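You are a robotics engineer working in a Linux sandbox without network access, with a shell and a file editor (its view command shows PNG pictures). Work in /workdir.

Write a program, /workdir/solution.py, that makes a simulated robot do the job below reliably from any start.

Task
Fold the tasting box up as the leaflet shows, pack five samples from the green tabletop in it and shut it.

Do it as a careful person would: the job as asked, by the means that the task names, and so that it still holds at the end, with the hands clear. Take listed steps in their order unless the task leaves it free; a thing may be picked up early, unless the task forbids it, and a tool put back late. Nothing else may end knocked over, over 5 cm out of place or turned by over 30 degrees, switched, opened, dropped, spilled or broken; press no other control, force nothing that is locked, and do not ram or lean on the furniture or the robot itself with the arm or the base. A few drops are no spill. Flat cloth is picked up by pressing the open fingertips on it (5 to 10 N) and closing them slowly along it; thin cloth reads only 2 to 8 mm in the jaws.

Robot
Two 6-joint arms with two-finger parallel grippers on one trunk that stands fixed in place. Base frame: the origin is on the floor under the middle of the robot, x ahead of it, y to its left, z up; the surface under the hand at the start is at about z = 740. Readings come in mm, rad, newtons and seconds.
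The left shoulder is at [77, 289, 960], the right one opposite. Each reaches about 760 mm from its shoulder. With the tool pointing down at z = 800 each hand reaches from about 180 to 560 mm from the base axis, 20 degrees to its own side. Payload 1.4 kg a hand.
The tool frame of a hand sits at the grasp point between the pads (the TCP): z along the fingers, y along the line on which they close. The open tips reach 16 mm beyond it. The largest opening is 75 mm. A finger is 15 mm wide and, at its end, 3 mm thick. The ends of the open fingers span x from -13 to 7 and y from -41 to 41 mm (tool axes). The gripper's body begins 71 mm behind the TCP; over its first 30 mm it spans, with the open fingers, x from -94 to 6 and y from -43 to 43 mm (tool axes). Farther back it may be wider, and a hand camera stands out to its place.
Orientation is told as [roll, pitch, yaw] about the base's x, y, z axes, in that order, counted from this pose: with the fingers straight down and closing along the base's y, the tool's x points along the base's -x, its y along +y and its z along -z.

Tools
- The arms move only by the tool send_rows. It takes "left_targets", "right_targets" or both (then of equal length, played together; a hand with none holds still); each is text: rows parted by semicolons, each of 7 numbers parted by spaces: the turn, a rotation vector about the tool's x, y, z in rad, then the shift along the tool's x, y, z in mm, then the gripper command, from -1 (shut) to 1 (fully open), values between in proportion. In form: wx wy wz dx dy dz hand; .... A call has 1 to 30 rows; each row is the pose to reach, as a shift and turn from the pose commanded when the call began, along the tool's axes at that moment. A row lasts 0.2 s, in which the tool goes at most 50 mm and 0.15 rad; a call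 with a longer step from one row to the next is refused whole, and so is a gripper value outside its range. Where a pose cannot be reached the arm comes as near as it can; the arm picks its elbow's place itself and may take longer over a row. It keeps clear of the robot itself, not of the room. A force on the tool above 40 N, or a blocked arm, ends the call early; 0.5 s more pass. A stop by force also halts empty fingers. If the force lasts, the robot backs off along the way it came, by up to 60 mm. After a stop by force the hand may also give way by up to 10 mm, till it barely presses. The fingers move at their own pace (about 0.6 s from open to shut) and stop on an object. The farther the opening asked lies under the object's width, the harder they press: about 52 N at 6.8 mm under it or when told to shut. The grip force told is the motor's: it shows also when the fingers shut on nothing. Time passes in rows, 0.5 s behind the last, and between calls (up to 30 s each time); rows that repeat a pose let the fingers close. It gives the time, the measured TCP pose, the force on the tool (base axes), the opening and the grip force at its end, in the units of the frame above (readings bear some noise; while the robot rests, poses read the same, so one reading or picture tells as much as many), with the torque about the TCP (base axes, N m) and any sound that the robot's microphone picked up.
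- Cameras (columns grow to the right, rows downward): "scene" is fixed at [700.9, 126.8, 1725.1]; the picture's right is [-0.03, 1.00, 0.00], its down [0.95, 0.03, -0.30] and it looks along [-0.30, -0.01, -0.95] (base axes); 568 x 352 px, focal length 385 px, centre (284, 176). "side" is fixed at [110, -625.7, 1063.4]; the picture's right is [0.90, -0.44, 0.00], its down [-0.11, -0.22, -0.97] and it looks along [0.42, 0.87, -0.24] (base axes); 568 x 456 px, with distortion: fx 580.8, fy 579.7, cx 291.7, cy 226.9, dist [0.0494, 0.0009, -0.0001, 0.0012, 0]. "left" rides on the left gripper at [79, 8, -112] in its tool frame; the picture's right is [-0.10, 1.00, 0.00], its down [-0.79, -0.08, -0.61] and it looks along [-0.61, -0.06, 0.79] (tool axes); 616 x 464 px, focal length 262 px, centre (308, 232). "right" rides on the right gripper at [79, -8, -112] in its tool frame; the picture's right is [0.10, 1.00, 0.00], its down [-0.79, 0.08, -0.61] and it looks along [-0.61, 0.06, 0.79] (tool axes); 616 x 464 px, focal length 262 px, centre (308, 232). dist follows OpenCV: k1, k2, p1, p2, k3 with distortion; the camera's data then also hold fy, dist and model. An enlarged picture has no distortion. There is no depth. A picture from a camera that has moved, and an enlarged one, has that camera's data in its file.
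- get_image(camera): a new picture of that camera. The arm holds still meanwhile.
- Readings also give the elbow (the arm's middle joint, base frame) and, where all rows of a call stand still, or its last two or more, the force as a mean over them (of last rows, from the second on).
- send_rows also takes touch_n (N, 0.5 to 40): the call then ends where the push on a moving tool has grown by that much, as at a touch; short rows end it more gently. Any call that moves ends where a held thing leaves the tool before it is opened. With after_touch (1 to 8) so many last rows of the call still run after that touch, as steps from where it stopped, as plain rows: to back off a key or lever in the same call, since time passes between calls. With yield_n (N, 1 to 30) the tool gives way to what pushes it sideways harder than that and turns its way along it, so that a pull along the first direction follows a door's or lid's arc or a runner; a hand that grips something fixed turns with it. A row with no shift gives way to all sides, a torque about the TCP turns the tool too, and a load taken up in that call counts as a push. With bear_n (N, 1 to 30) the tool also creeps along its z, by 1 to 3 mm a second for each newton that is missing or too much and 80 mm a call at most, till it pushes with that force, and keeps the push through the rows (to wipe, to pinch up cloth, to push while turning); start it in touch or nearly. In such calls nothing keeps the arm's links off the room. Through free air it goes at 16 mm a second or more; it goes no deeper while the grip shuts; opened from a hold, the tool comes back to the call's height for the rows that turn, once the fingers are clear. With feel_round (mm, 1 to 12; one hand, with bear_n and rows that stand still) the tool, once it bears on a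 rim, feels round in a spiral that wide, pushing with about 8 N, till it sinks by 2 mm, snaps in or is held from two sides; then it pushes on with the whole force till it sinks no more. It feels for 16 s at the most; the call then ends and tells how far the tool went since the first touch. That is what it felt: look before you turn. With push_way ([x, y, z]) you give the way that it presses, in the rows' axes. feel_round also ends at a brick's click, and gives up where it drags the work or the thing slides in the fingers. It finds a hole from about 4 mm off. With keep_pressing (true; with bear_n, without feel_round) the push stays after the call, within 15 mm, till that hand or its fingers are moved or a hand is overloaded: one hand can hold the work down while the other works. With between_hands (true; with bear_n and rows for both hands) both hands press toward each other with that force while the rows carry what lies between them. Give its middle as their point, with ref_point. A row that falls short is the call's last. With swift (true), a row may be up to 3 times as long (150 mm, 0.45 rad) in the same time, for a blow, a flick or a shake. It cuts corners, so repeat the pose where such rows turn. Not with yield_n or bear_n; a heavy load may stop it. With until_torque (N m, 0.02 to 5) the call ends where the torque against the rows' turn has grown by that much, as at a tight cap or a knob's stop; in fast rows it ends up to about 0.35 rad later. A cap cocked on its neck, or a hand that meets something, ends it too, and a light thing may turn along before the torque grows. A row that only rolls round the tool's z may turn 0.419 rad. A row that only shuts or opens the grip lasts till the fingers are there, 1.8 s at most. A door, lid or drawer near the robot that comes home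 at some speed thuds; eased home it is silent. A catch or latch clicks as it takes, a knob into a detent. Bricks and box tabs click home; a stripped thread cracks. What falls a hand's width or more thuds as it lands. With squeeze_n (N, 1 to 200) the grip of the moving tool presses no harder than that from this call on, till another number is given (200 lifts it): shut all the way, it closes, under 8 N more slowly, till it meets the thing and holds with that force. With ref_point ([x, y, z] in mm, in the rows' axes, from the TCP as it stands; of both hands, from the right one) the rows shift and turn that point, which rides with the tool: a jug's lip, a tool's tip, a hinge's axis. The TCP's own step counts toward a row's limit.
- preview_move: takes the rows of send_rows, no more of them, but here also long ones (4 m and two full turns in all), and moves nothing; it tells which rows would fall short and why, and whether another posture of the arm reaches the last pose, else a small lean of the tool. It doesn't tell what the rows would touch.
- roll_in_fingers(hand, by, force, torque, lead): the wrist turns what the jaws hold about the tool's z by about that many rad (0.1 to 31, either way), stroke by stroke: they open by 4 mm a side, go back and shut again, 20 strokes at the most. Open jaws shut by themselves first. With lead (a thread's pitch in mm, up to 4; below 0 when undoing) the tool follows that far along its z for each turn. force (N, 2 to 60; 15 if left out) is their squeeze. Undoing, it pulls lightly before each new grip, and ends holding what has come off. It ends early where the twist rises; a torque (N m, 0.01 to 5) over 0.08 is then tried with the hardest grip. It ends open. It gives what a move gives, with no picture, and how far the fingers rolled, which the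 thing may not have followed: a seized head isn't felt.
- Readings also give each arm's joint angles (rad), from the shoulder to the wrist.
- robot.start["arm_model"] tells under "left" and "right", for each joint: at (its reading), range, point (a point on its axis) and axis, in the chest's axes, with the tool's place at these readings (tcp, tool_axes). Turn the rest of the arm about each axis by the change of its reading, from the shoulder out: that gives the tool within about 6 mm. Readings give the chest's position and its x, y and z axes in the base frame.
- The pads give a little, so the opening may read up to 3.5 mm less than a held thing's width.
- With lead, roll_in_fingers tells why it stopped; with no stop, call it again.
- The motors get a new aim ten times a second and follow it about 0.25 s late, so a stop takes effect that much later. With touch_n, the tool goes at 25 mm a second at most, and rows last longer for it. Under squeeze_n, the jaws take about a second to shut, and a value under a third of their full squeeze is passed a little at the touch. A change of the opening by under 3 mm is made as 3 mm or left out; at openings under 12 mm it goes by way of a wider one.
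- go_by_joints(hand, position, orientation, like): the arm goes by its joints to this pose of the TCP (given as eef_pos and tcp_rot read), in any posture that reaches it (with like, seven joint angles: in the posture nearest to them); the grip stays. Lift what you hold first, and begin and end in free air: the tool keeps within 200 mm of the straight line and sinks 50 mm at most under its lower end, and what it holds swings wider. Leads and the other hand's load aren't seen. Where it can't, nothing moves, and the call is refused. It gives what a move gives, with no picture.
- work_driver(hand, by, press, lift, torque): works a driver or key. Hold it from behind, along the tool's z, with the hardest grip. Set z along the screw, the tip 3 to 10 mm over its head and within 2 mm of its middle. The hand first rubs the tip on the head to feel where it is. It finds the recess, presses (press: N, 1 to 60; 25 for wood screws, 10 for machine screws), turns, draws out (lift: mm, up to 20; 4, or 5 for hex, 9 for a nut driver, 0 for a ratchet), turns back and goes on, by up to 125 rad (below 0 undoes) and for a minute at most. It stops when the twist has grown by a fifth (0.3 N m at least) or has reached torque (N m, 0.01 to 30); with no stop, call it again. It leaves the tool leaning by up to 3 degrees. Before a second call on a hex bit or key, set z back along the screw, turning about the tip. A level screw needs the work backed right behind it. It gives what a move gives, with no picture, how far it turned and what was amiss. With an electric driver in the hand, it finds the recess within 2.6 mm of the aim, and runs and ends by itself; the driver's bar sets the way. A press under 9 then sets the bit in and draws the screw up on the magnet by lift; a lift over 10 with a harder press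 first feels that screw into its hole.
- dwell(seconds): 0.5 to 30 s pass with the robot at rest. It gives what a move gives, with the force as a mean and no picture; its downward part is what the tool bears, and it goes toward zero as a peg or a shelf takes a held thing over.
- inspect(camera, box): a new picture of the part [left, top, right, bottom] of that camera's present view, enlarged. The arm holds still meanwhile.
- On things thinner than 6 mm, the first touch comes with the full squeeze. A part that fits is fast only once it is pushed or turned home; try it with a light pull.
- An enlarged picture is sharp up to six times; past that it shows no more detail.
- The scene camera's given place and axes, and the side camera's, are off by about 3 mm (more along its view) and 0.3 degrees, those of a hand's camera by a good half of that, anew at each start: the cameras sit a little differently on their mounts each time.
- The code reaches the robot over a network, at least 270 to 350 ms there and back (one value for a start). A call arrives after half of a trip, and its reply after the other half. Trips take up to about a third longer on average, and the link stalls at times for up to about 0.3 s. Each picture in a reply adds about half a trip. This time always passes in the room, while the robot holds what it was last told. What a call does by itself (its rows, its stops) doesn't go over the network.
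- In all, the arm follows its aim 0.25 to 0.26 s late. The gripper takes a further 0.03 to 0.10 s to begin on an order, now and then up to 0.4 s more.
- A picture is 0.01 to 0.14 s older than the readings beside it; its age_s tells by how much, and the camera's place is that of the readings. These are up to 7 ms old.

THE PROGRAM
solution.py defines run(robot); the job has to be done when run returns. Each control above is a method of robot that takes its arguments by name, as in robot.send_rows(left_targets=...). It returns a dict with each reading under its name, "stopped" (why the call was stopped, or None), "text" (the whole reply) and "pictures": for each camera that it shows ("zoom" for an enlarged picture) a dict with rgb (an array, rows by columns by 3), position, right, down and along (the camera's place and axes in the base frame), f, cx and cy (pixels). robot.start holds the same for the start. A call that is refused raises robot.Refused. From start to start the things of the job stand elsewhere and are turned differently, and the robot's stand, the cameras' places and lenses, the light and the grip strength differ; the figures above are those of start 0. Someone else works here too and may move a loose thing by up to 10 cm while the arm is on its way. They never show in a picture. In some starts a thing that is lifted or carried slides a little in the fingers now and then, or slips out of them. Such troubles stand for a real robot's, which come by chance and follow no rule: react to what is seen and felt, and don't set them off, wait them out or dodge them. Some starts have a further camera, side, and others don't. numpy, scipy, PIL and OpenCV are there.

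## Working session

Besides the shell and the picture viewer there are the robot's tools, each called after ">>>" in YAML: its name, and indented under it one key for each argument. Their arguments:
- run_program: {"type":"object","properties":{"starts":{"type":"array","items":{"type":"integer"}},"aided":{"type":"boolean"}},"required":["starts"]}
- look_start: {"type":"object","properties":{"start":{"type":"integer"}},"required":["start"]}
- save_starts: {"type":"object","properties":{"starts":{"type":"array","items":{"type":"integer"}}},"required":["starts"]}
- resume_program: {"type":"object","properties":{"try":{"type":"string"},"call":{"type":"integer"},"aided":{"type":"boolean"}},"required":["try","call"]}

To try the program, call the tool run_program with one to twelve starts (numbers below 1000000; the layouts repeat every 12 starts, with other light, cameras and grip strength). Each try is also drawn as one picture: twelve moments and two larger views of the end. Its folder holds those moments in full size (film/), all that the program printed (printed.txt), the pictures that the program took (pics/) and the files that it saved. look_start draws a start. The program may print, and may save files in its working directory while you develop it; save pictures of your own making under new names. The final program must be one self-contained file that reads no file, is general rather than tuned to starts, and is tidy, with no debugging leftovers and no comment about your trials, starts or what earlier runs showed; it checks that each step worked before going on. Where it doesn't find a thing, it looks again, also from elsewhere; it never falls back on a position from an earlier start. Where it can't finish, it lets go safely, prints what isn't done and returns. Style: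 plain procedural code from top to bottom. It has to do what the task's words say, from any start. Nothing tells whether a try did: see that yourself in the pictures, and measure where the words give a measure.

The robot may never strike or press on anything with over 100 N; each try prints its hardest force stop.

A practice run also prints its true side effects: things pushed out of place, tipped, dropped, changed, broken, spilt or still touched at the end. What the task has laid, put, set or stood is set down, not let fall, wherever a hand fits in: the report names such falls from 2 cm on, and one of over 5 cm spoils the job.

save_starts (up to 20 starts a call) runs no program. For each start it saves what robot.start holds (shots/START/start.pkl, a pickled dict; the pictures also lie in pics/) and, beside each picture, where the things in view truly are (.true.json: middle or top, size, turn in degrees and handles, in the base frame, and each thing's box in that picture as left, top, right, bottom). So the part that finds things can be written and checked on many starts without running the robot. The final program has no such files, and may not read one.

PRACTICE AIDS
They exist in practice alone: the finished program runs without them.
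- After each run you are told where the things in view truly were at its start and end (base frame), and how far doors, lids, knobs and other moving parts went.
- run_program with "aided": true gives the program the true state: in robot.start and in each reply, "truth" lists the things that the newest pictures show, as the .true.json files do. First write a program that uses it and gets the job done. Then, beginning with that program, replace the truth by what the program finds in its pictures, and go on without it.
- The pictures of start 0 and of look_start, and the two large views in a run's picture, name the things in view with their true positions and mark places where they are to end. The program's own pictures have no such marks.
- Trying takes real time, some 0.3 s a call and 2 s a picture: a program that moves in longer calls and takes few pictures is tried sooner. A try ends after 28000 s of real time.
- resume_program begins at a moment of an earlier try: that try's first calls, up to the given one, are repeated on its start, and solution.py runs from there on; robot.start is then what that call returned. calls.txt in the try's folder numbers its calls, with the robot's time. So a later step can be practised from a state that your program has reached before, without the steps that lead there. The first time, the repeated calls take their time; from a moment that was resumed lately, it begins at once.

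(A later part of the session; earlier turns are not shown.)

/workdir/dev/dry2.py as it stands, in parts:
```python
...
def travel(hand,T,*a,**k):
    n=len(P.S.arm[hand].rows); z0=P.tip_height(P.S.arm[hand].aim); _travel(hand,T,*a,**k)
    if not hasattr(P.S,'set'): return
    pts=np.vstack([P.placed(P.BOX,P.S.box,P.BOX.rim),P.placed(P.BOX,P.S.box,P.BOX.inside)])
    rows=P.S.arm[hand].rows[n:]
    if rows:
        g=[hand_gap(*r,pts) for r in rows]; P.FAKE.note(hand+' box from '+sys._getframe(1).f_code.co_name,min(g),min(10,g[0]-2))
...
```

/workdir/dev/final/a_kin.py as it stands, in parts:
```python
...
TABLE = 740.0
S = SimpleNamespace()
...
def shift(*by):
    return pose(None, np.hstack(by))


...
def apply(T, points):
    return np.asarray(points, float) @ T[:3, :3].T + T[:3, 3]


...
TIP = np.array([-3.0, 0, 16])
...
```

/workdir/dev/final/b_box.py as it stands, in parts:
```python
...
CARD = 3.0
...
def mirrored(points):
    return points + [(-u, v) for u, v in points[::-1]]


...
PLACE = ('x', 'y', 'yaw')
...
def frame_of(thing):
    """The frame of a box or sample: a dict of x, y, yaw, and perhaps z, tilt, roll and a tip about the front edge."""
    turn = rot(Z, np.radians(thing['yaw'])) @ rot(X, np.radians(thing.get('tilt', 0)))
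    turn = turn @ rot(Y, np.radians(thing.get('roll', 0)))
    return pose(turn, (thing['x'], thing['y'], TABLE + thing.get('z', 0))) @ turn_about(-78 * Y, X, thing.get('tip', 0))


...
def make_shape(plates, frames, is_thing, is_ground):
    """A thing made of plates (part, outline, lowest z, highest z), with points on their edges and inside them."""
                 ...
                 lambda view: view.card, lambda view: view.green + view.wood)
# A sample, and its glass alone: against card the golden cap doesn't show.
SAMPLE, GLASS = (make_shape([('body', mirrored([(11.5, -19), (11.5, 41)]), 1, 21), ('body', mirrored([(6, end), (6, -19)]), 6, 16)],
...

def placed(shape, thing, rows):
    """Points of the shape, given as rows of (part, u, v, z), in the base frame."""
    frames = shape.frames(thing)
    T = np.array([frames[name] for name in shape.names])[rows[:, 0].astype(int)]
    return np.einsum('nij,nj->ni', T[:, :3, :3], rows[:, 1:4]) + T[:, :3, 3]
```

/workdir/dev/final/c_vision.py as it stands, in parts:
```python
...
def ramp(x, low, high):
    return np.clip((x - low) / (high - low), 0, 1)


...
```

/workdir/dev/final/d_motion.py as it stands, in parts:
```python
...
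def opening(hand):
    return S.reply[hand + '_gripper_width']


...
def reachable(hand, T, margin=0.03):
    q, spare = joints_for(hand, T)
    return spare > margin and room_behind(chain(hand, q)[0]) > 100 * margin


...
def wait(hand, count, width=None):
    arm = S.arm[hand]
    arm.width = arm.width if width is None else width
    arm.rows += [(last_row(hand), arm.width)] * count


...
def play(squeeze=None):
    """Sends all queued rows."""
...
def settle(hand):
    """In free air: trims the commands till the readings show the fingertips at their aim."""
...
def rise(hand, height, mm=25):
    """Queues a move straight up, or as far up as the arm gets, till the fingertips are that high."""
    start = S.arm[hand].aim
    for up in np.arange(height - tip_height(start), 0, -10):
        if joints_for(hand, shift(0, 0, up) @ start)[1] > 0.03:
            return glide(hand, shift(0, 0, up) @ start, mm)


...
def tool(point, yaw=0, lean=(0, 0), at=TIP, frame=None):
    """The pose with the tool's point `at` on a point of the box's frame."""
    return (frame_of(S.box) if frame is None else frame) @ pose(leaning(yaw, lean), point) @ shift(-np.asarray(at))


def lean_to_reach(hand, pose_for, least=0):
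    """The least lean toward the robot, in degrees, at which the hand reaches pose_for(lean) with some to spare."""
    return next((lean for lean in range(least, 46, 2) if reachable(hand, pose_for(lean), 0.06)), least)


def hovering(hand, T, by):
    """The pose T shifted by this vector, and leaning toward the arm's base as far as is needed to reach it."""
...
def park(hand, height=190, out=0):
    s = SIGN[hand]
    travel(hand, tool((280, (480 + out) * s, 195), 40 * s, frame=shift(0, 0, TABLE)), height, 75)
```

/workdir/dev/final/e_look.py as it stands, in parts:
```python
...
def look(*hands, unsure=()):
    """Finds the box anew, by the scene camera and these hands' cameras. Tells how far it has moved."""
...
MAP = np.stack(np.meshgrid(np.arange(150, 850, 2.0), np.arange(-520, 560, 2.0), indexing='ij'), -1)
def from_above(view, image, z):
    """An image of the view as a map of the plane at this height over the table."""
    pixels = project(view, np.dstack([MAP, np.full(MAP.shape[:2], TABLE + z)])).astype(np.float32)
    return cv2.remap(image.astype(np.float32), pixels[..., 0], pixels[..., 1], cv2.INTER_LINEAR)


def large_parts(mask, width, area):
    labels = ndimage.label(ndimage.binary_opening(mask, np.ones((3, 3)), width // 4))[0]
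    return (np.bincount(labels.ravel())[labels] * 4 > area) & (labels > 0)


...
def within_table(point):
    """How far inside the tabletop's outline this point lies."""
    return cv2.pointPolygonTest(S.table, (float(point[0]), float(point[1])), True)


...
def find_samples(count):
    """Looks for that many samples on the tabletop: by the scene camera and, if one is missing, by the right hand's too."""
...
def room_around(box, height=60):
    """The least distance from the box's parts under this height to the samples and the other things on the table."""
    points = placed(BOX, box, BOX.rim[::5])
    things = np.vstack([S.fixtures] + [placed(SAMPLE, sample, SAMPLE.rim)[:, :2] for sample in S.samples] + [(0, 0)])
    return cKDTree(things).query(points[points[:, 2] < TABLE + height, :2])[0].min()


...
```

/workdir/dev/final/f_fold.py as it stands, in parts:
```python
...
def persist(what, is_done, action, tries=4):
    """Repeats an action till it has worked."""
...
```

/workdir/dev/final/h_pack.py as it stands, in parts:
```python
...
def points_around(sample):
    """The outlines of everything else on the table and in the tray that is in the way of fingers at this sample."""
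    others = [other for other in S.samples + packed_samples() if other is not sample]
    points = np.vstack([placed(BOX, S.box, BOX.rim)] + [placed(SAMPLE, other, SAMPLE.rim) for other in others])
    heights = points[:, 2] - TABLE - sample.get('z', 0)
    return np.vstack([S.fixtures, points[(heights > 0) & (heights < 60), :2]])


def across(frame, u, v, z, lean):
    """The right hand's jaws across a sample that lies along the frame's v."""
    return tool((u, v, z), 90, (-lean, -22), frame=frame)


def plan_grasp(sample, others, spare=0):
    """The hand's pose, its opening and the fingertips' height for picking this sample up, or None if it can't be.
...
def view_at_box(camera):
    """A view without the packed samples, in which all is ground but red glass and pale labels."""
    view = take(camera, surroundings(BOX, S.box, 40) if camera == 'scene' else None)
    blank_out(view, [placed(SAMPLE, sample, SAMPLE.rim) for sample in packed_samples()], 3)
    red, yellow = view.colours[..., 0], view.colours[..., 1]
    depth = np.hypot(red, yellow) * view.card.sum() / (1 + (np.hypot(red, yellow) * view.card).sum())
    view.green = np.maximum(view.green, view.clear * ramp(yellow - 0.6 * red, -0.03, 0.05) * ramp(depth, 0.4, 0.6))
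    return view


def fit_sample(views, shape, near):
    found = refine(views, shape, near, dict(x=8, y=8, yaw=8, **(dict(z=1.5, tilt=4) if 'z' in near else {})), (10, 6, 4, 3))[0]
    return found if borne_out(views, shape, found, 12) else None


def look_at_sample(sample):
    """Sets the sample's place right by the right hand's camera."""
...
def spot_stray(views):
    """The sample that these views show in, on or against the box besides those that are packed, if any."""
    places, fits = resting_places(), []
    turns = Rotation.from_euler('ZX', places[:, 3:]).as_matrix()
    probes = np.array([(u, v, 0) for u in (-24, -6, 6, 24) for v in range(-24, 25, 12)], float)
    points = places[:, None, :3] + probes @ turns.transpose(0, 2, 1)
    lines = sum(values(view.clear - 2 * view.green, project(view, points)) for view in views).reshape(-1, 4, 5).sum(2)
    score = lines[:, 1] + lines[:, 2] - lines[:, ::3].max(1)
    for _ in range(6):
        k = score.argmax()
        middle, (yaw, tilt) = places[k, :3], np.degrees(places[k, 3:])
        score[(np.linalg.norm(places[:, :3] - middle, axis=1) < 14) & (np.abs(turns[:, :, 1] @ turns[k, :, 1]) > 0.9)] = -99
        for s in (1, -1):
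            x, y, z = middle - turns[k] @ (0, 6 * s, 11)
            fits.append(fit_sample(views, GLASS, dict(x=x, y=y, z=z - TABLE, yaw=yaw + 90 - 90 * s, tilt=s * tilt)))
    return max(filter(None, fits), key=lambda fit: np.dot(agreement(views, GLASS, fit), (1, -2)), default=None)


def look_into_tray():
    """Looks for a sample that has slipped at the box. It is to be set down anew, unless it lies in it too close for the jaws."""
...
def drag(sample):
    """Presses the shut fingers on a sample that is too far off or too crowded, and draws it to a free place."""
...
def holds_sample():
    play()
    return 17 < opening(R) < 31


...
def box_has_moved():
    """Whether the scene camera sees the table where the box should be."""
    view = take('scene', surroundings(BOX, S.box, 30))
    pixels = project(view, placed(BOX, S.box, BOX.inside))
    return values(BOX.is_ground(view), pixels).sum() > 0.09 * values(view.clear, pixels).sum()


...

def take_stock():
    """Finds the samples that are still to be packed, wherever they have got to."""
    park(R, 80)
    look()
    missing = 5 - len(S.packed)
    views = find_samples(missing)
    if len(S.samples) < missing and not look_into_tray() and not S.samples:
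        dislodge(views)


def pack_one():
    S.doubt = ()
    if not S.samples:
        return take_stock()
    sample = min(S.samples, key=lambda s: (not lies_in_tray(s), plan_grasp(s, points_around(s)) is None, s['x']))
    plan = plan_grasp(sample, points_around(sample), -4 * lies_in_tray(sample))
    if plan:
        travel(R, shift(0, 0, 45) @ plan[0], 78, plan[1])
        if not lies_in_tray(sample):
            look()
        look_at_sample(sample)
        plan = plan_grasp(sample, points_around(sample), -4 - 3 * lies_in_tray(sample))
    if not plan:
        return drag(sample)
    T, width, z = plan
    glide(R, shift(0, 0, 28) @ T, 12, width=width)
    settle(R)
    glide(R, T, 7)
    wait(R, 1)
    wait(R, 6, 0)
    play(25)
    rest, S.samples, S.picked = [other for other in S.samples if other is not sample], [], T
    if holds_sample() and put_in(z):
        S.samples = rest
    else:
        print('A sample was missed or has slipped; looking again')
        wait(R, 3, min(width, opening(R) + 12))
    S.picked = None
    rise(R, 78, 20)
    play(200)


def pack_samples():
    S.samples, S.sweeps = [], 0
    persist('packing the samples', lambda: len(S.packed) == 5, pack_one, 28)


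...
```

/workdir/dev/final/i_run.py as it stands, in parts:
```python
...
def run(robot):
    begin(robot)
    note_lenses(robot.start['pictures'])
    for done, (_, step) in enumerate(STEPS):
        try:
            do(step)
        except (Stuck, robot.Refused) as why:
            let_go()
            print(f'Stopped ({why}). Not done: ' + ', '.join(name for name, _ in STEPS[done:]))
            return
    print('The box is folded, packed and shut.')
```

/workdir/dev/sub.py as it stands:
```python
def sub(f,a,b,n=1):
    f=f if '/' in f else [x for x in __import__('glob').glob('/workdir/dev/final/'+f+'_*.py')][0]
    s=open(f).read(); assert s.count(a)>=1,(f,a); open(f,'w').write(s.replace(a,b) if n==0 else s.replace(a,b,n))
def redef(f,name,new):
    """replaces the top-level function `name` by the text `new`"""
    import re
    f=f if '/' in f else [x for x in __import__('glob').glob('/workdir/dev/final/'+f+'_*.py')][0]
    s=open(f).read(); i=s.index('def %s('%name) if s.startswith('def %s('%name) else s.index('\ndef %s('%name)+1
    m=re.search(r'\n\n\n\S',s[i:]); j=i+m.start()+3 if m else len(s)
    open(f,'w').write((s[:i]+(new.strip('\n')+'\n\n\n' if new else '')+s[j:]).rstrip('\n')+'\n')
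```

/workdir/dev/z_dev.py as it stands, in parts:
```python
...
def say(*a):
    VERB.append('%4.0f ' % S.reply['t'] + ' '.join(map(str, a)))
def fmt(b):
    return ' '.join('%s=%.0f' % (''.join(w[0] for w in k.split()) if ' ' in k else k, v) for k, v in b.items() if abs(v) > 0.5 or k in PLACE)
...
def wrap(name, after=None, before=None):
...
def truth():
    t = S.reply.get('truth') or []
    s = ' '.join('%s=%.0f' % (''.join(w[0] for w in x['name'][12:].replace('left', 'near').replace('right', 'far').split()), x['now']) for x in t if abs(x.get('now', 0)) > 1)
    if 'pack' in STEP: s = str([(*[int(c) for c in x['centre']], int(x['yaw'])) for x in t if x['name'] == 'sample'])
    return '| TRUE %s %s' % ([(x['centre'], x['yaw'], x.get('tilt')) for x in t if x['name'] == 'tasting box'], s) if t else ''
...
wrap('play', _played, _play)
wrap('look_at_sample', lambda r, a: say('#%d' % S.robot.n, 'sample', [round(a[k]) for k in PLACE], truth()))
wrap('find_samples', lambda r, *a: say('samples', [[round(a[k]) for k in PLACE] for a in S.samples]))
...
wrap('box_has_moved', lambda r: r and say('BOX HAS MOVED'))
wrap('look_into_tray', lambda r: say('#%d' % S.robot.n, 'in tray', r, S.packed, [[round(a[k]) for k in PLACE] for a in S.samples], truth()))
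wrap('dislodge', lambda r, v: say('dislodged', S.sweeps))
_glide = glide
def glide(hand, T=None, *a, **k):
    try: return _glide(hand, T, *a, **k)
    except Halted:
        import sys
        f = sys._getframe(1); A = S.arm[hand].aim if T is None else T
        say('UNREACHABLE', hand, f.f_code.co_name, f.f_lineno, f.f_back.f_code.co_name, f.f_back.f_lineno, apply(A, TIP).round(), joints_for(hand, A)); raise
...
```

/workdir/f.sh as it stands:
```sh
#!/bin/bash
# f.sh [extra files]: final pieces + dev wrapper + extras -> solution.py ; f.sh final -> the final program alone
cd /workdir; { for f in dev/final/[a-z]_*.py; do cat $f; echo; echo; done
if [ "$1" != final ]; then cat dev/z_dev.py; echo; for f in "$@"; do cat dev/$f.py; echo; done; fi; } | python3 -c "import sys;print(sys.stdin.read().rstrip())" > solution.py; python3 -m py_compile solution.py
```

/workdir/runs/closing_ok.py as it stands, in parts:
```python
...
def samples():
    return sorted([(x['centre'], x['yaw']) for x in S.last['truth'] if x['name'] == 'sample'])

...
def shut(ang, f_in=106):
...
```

View /tmp/m.png

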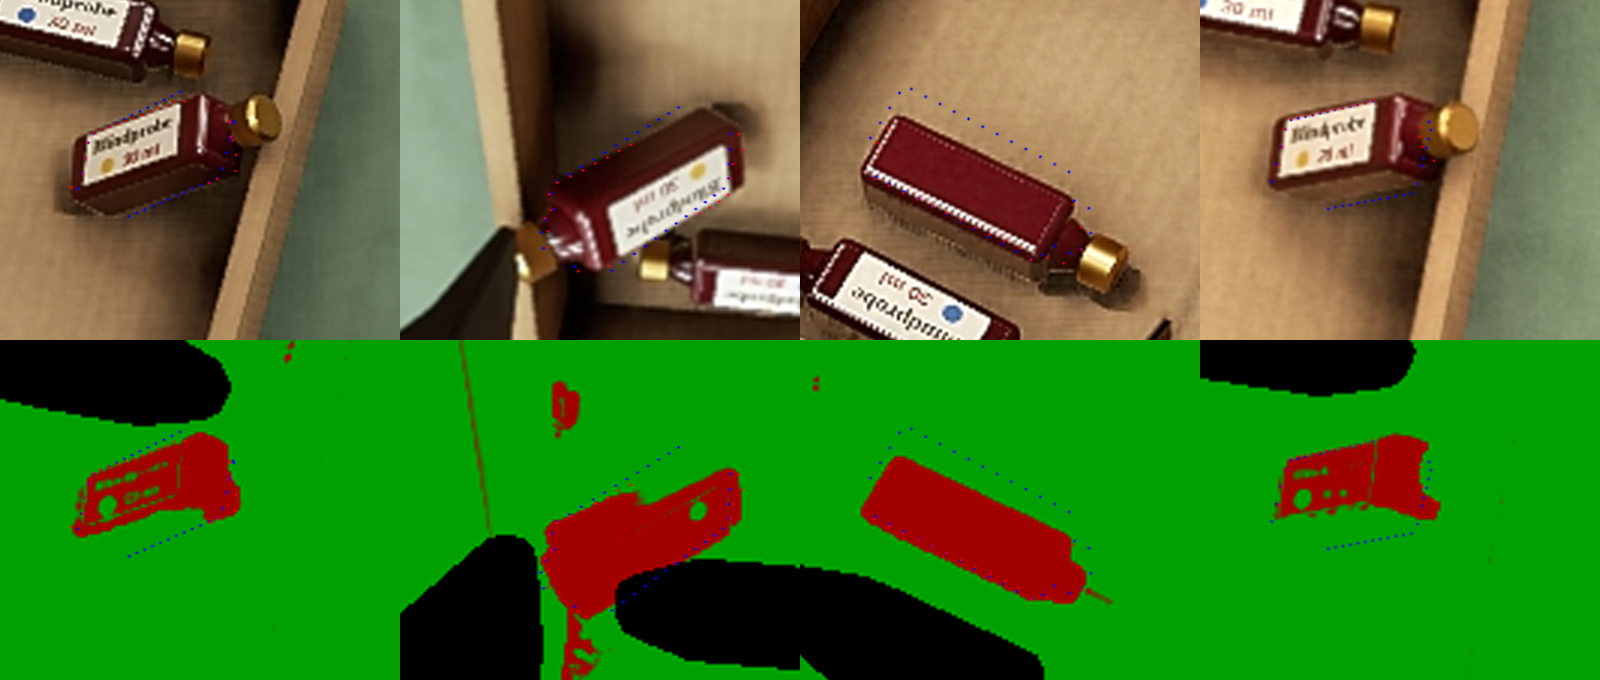

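```bash
cd /workdir; cat > /tmp/e.py <<'E'
exec(open('/workdir/dev/sub.py').read())
s=open('dev/final/b_box.py').read(); i=s.index('# A sample, and its glass alone'); j=s.index('def placed')
open('dev/final/b_box.py','w').write(s[:i]+'''# A sample, and what shows of it against card: its sides mirror the card, and its cap has the card's hue.
SAMPLE, FACE = (make_shape([('body', mirrored([(11.5, -19), (11.5, 41)]), low, 21), ('body', mirrored([(6, end), (6, -19)]), 6, 16)],
                           lambda sample: {'body': frame_of(sample)}, lambda view: view.clear - view.green,
                           lambda view: view.green) for low, end in ((1, -42), (18, -27)))


'''+s[j:])
sub('h','GLASS','FACE',0)
sub('h',"""    probes = np.array([(u, v, 0) for u in (-24, -6, 6, 24) for v in range(-24, 25, 12)], float)
""","""    probes = np.array([(u, v, 9) for u in (-24, -6, 6, 24) for v in range(-24, 25, 12)], float)
""")
sub('h',"ramp(depth, 0.4, 0.6))","ramp(depth, 0.5, 0.7))")
E
python3 /tmp/e.py; sed -i 's/GLASS/FACE/g' /tmp/b.py /tmp/c2.py; python3 /tmp/b.py; python3 /tmp/c2.py | head -13
```

```text
28 375 [360, 375] ({'x': 437, 'y': 55, 'z': 14, 'yaw': 200, 'tilt': 28}, array([436.,  60., 764.]), (51, 6)) (array([ 0.19, -0.04, -0.98]), 50) [(436, 51, 779, -80)] 1
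35 335 [320, 335] None None [(444, 35, 784, -89)] 1
25 388 [387] ({'x': 427, 'y': 83, 'z': 1, 'yaw': -7, 'tilt': 1}, array([427.,  83., 752.]), (64, 1)) (array([ 0.05,  0.37, -0.93]), 53) [(425, 85, 754, -98)] 0
27 365 [364] ({'x': 440, 'y': 107, 'z': 0, 'yaw': 179, 'tilt': 1}, array([440., 107., 751.]), (61, 0)) (array([ 0.04,  0.37, -0.93]), 46) [(436, 105, 754, 89)] 0
30 381 [380] ({'x': 434, 'y': 51, 'z': 28, 'yaw': 164, 'tilt': 59}, array([436.,  60., 774.]), (28, 0)) (array([ 0.1 ,  0.21, -0.97]), 55) [(441, 62, 780, -84)] 0
29 317 [316] ({'x': 435, 'y': 90, 'z': 2, 'yaw': 9, 'tilt': 0}, array([435.,  90., 753.]), (66, 0)) (array([-0.06,  0.37, -0.93]), 48) [(438, 83, 754, -81)] 0
25 471 [456, 471] ({'x': 433, 'y': 90, 'z': 24, 'yaw': 4, 'tilt': 1}, array([433.,  90., 775.]), (19, 0)) None [(430, 86, 754, -91), (460, 88, 755, -88), (434, 92, 776, -81), (393, 80, 754, -89)] 1
28 434 [419, 434] ({'x': 391, 'y': 56, 'z': 21, 'yaw': 299, 'tilt': 30}, array([386.,  53., 770.]), (18, 2)) None [(383, 46, 755, 168), (446, 87, 754, -94), (439, 81, 776, -83), (399, 85, 766, -87)] 1
28 [421, 88, 0]
    [431, 40, 25, 165, 54] [436, 39, 25, 169, 53] [(20, 2), (6, 4)]
    [429, 34, 34, 345, -54] [429, 41, 35, 350, -54] [(26, 3), (16, 1)]
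    [442, 52, 2, 30, 0] [448, 51, 2, 31, 1] [(31, 20), (17, 3)]
    [436, 63, 2, 210, 0] [441, 61, 2, 205, -1] [(29, 23), (22, 0)]
    [444, 42, 20, 30, -30] [445, 43, 20, 21, -29] [(18, 11), (22, 1)]
    [439, 51, 14, 210, 30] [437, 55, 14, 200, 28] [(30, 5), (21, 1)]
    [439, 21, 43, 0, -60] [436, 29, 43, -5, -57] [(16, 5), (9, 1)]
    [439, 27, 33, 180, 60] [436, 35, 33, 176, 57] [(11, 6), (3, 9)]
    [432, 44, 17, 135, 36] [433, 46, 17, 144, 38] [(22, 9), (9, 2)]
    [425, 38, 24, 315, -36] [422, 42, 24, 317, -36] [(14, 19), (9, 4)]
    [444, 55, 2, 60, 0] [448, 54, 2, 40, 3] [(27, 15), (15, 5)]
    [434, 61, 2, 240, 0] [434, 71, 2, 223, -1] [(26, 20), (9, 10)]
```

```bash
cd /workdir; cat > /tmp/e.py <<'E'
exec(open('/workdir/dev/sub.py').read())
sub('h',"dict(z=1.5, tilt=4) if","dict(z=len(views), tilt=3 * len(views)) if")
sub('h',"(1, -2)), default=None)","(1, -3)), default=None)")
redef('h','dislodge','''
def sweep(point, height):
    """Sweeps the shut fingers through a sample that stands or leans there, so that it comes to lie flat."""
    def swept(heading, mm, up=0):
        spot = point + mm * np.array([np.cos(np.radians(heading)), np.sin(np.radians(heading))])
        return hovering(R, tool((*spot, height), (heading + 90) % 180 - 90, (-15, 0), frame=shift(0, 0, TABLE)), up * Z)

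    def room(heading):
        return (tree.query([apply(swept(heading, mm), TIP)[:2] for mm in (-50, -25, 25, 50, 100)])[0].min()
                * all(reachable(R, swept(heading, mm, up)) for mm in (-50, 35) for up in (0, 60)))

    S.sweeps += 1
    tree = cKDTree(points_around(dict(z=height - 4)))
    S.samples, heading = [], max(range(0, 360, 15), key=room)
    travel(R, swept(heading, -50, 60), 110, 0)
    glide(R, swept(heading, -50), 15)
    settle(R)
    glide(R, swept(heading, 35), 8)
    rise(R, 110, 15)
''')
redef('h','put_in','''
def free_place():
    """The farthest place in the tray with room for a sample and the fingers, and how high the samples lie there."""
    points = np.vstack([placed(SAMPLE, place, SAMPLE.rim) for place in S.packed] + [(0, 99, 0)])
    taken = points[np.abs(points[:, 1]) < 46]

    def height(u):
        return taken[(taken[:, 0] > u - 27) & (taken[:, 0] < u + 17), 2].max(initial=TABLE + CARD) - TABLE

    u = min(range(62, -62, -1), key=lambda u: round(height(u) / 12))
    return u, height(u)


def put_in(z, overhang):
    """Lowers the sample, which may hang lower by `overhang`, into the tray and lets go. Tells if it was held till then."""
    def at(u, up):
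        lean = lean_to_reach(R, lambda lean: across(frame_of(S.box), slot, 2, 80, lean), slot // 12)
        return hovering(R, across(frame_of(S.box), u, 2, z + 1 + floor, lean), up * Z)

    (slot, floor), carry = free_place(), z + 70 + overhang
    rise(R, carry + 2, 18)
    wait(R, 2)
    for checked in range(3):
        travel(R, at(slot - 8, carry - z - floor), carry)
        if not holds_sample():
            return False
        if checked == 2 or not box_has_moved():
            break
        travel(R, hovering(R, S.picked, 75 * Z), carry)
        look()
        if S.picked is None:
            return False
    glide(R, at(slot - 8, 28 + overhang), 14)
    settle(R)
    glide(R, at(slot - 8, 0), 6)
    if not holds_sample():
        return False
    glide(R, at(slot, 0), 4)
    wait(R, 1)
    wait(R, 3, 31)
    S.packed.append(dict(x=slot, y=2, z=floor, yaw=0))
    return True
''')
redef('h','take_stock','''
def take_stock():
    """Finds the samples that are still to be packed, wherever they have got to."""
    park(R, 80)
    look()
    missing = 5 - len(S.packed)
    views = find_samples(missing)
    if len(S.samples) >= missing or look_into_tray() or S.samples:
        return
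    votes = sum(from_above(view, view.clear - 3 * view.green, 6) for view in views)
    lumps = ndimage.label(large_parts(S.open_table & (votes > 1.5), 4, 120))[0]
    if lumps.any() and S.sweeps < 4:
        sweep(MAP[lumps == 1 + np.bincount(lumps.ravel())[1:].argmax()].mean(0), 12 if S.sweeps % 2 else 36)
    else:
        S.lost = missing
''')
redef('h','pack_one','''
def pack_one():
    S.doubt = ()
    if not S.samples:
        return take_stock()
    sample = min(S.samples, key=lambda s: ('z' not in s, plan_grasp(s, points_around(s)) is None, s['x']))
    at_box = 'z' in sample
    plan = plan_grasp(sample, points_around(sample), -4 * at_box)
    if plan:
        travel(R, shift(0, 0, 45) @ plan[0], 78 + 30 * at_box, plan[1])
        if not at_box:
            look()
        look_at_sample(sample)
        plan = plan_grasp(sample, points_around(sample), -4 - 3 * at_box)
    if not plan:
        top = max(apply(frame_of(sample), [(0, -35, 11), (0, 35, 11)]), key=lambda point: point[2])
        return sweep(top[:2], max(60, top[2] - TABLE - 8)) if top[2] > TABLE + 25 else drag(sample)
    T, width, z = plan
    glide(R, shift(0, 0, 28) @ T, 12, width=width)
    settle(R)
    glide(R, T, 7)
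    wait(R, 1)
    wait(R, 6, 0)
    play(25)
    rest, S.samples, S.picked = [other for other in S.samples if other is not sample], [], T
    if holds_sample() and put_in(z, min(25, abs(sample.get('tilt', 0)))):
        S.samples = rest
    else:
        print('A sample was missed or has slipped; looking again')
        wait(R, 3, min(width, opening(R) + 12))
    S.picked = None
    rise(R, 78, 20)
    play(200)
''')
sub('h',"""    S.samples, S.sweeps = [], 0
    persist('packing the samples', lambda: len(S.packed) == 5, pack_one, 28)""","""    S.samples, S.sweeps, S.lost = [], 0, 0
    persist('packing the samples', lambda: len(S.packed) + S.lost == 5, pack_one, 28)""")
sub('i',"""    print('The box is folded, packed and shut.')""","""    print(f'The box is folded and shut, but {S.lost} of the samples could not be found.' if S.lost
          else 'The box is folded, packed and shut.')""")
sub('dev/z_dev.py',"""wrap('look_into_tray', lambda r: say('#%d' % S.robot.n, 'in tray', r, S.packed, [[round(a[k]) for k in PLACE] for a in S.samples], truth()))
wrap('dislodge', lambda r, v: say('dislodged', S.sweeps))""","""wrap('look_into_tray', lambda r: say('#%d' % S.robot.n, 'in tray', r, [fmt(a) for a in S.packed[-1:] + S.samples[-1:]], truth()))
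wrap('sweep', lambda r, *v: say('swept', v))""")
sub('dev/z_dev.py',"'sample', [round(a[k]) for k in PLACE], truth()","'sample', fmt(a), truth()")
E
python3 /tmp/e.py; cat > dev/x.py <<'E'
# experiment: staged drops, to practise the recovery
_put_in, _count = put_in, [0]
LAST = 'shut_lid'
def put_in(z, overhang):
    _count[0] += 1
    seed = int(abs(sum(S.robot.start['left_eef_pos']) + S.robot.start['t']) * 10); rng = np.random.default_rng(seed + _count[0])
    S.__dict__.setdefault('staged', [])
    k = len(S.packed)
    if k not in (1, 3, 4) or k in S.staged: return _put_in(z, overhang)
    S.staged.append(k); mode = {1: 2, 3: seed % 3, 4: (1, 2, 3, 4, 5)[seed % 5]}[k]
    u = 54 - 29 * k; rise(R, 80); B = frame_of(S.box)
    if mode == 0: T = tool((u + rng.uniform(-10, 25), rng.uniform(-20, 10), 78), 90 + rng.uniform(-20, 20), (-5, -22))
    if mode == 1: T = tool((u + 20, -88, 78), 90 + rng.uniform(-30, 30), (-5, -22))
    if mode == 2: T = tool((u, -68 + rng.uniform(-5, 15), 78), 90 + rng.uniform(-15, 15), (-5, -22))
    if mode in (3, 5): T = tool((u + 45, 0, 78), 90, (-5, -22))
    if mode == 4:
        T = next((P for P in (tool((a, -290, 66), 90, (-b, 66)) for b in (0, 15, 30) for a in (0, -50, 40)) if reachable(R, P) and room_around({**S.box, 'y': S.box['y'] - 110}) > 0 and within_table(P[:2, 3]) > 30
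                  and cKDTree(S.fixtures).query(P[:2, 3])[0] > 60), tool((u, 0, 78), 90, (-5, -22)))
    if not reachable(R, T): print('skipped', mode); return _put_in(z, overhang)
    travel(R, T, 110 if mode == 4 else 80); wait(R, 2); play()
    wait(R, 4, 40); rise(R, 120); wait(R, 3, 0); play(); print('STAGED', mode, end=' '); say('STAGED', mode, truth())
    return False
E
cat d12.sh; ./f.sh; ./d12.sh 3 2>&1 | tail -5 | cut -c1-300; ./f.sh x; grep -h "==== .* pack_samples" runs/062_start{25,27,28,29,30,34,35,36}/verb.txt
```

```text
#!/bin/bash
# dry run on several starts (default all 12), two at a time
cd /workdir; a=(${@:-0 1 2 3 4 5 6 7 8 9 10 11}); h=$(( (${#a[@]}+1)/2 )); : > /tmp/d2
V=1 python3 dev/dry2.py ${a[@]:0:$h} > /tmp/d1 2>&1 &
[ ${#a[@]} -gt 1 ] && V=1 python3 dev/dry2.py ${a[@]:$h} > /tmp/d2 2>&1; wait
cat /tmp/d1 /tmp/d2 | grep -v "^ *[0-9]* *#\|====\|blank x\|samples \[\|table edge\|place.*fs=" | grep -v "~~~\|^$\|^  File\|^    " | cut -c1-300 | awk '!s[$0]++' | head -36
CRASH in get_ready )
AttributeError: module 'solution' has no attribute 'lies_in_tray'
== start 3 time 5 calls 3 pics 3 cpu 2 {}
 961 ==== #363 pack_samples
 904 ==== #337 pack_samples
 896 ==== #335 pack_samples
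 819 ==== #292 pack_samples
 930 ==== #355 pack_samples
 837 ==== #305 pack_samples
 825 ==== #295 pack_samples
 807 ==== #287 pack_samples
```

```bash
cd /workdir; grep -n "lies_in_tray\|look_into_tray\|in_tray\|S.packed\|put_in\|dislodge" dev/dry2.py dev/final/*.py | grep -v h_pack
```

```text
dev/dry2.py:67:            if hasattr(P.S,'box') and P.lies_in_tray(x): paint(P.SAMPLE,x,(110,30,30))
dev/final/i_run.py:5:    S.box, S.set, S.doubt, S.locked, S.packed = find_blank(), {}, (), {}, []
```

```bash
cd /workdir; sed -n 55,110p dev/dry2.py | cut -c1-220
```

```text
            C=s.T[camera]@s.mount[camera]; p.update(position=C[:3,3],right=C[:3,0],down=C[:3,1],along=C[:3,2])
        if box:
            z=W/(box[2]-box[0]); p.update(f=p['f']*z,cx=(p['cx']-box[0])*z,cy=(p['cy']-box[1])*z)
        v=P.SimpleNamespace(camera=P.camera_pose(p),f=p['f'],centre=np.array([p['cx'],p['cy']])-.5,card=np.zeros((H,W)))
        px=np.stack(np.meshgrid(np.arange(W),np.arange(H)),-1).reshape(-1,2); g=P.on_plane(v,px,0).reshape(H,W,3)
        I=np.zeros((H,W,3))+(150,105,85); I[(g[...,0]>EDGE[s.k])&(g[...,0]<900)&(g[...,1]<400)&(g[...,1]>-600)]=(130,165,130)
        I[(g[...,0]>FOOT[s.k])&(g[...,0]<900)&(g[...,1]<350)&(g[...,1]>-60)]=(220,220,220)
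        def paint(sh,th,c):
            m=cv2.resize(P.silhouette(v,sh,th).astype(np.float32),(W,H),interpolation=cv2.INTER_AREA)[...,None]; I[:]=I*(1-m)+m*c
        for x in s.samples: paint(P.SAMPLE,x,(110,30,30))
        paint(P.BOX,getattr(P.S,'box',s.box),(195,165,120))
        for x in s.samples:
            if hasattr(P.S,'box') and P.lies_in_tray(x): paint(P.SAMPLE,x,(110,30,30))
        p['rgb']=(I*np.exp([P.S.lens[camera].cast[0],0,-P.S.lens[camera].cast[1]])).clip(0,255).astype(np.uint8)
        return s.reply(pictures={'zoom' if box else camera:p})
    def inspect(s,camera,box): return s.get_image(camera,box)
    def __getattr__(s,n): return lambda **k:s.reply()
from scipy.spatial import ConvexHull
def hand_gap(T,w,pts):
    p=P.apply(P.inv(T),pts); best=999
    for part in P.hand_parts(w):
        e=ConvexHull(part).equations; best=min(best,(p@e[:,:3].T+e[:,3]).max(1).min())
    return best
_travel=P.travel
def travel(hand,T,*a,**k):
    n=len(P.S.arm[hand].rows); z0=P.tip_height(P.S.arm[hand].aim); _travel(hand,T,*a,**k)
    if not hasattr(P.S,'set'): return
    pts=np.vstack([P.placed(P.BOX,P.S.box,P.BOX.rim),P.placed(P.BOX,P.S.box,P.BOX.inside)])
    rows=P.S.arm[hand].rows[n:]
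    if rows:
        g=[hand_gap(*r,pts) for r in rows]; P.FAKE.note(hand+' box from '+sys._getframe(1).f_code.co_name,min(g),min(10,g[0]-2))
P.travel=travel
if not os.environ.get('LOOK'):
    def look(*hands,**k): P.play(); P.S.robot.dwell(seconds=1); return 0
    P.look=look; P.look_at_sample=lambda s:None
for n in sys.argv[1:]:
    vars(P.S).clear(); P.LOG.clear(); P.VERB.clear(); P.SNAP.clear()
    f=Fake(int(n)); P.FAKE=f; t=time.time(); P.run(f); print('== start',n,'time %.0f calls %d pics %d cpu %.0f'%(f.t,f.n,f.np,time.time()-t),f.worst)
    if os.environ.get('V'): print('\n'.join(P.VERB))
```

```bash
cd /workdir; sed -i "s/P.lies_in_tray(x)/P.distance(x,P.S.box)<90/" dev/dry2.py; ./f.sh; ./d12.sh 3 4 2>&1 | tail -8 | cut -c1-300; ./f.sh x
```

```text
reached END rs#4 tei#91 ff#127 rbw#144 fwaf#164 ps#198 sl#262 wall 31
== start 3 time 775 calls 278 pics 11 cpu 31 {}
   5 place x=425 y=210 yaw=16 room 29
reached END rs#4 tei#87 ff#118 rbw#134 fwaf#154 ps#188 sl#236 wall 26
== start 4 time 723 calls 252 pics 10 cpu 26 {}
```

```bash
cd /workdir; sed -i "/^LAST = 'shut_lid'/d" dev/x.py; ./f.sh x; python3 -c "import ast;ast.parse(open('solution.py').read())"
```

```text
(no output)
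```

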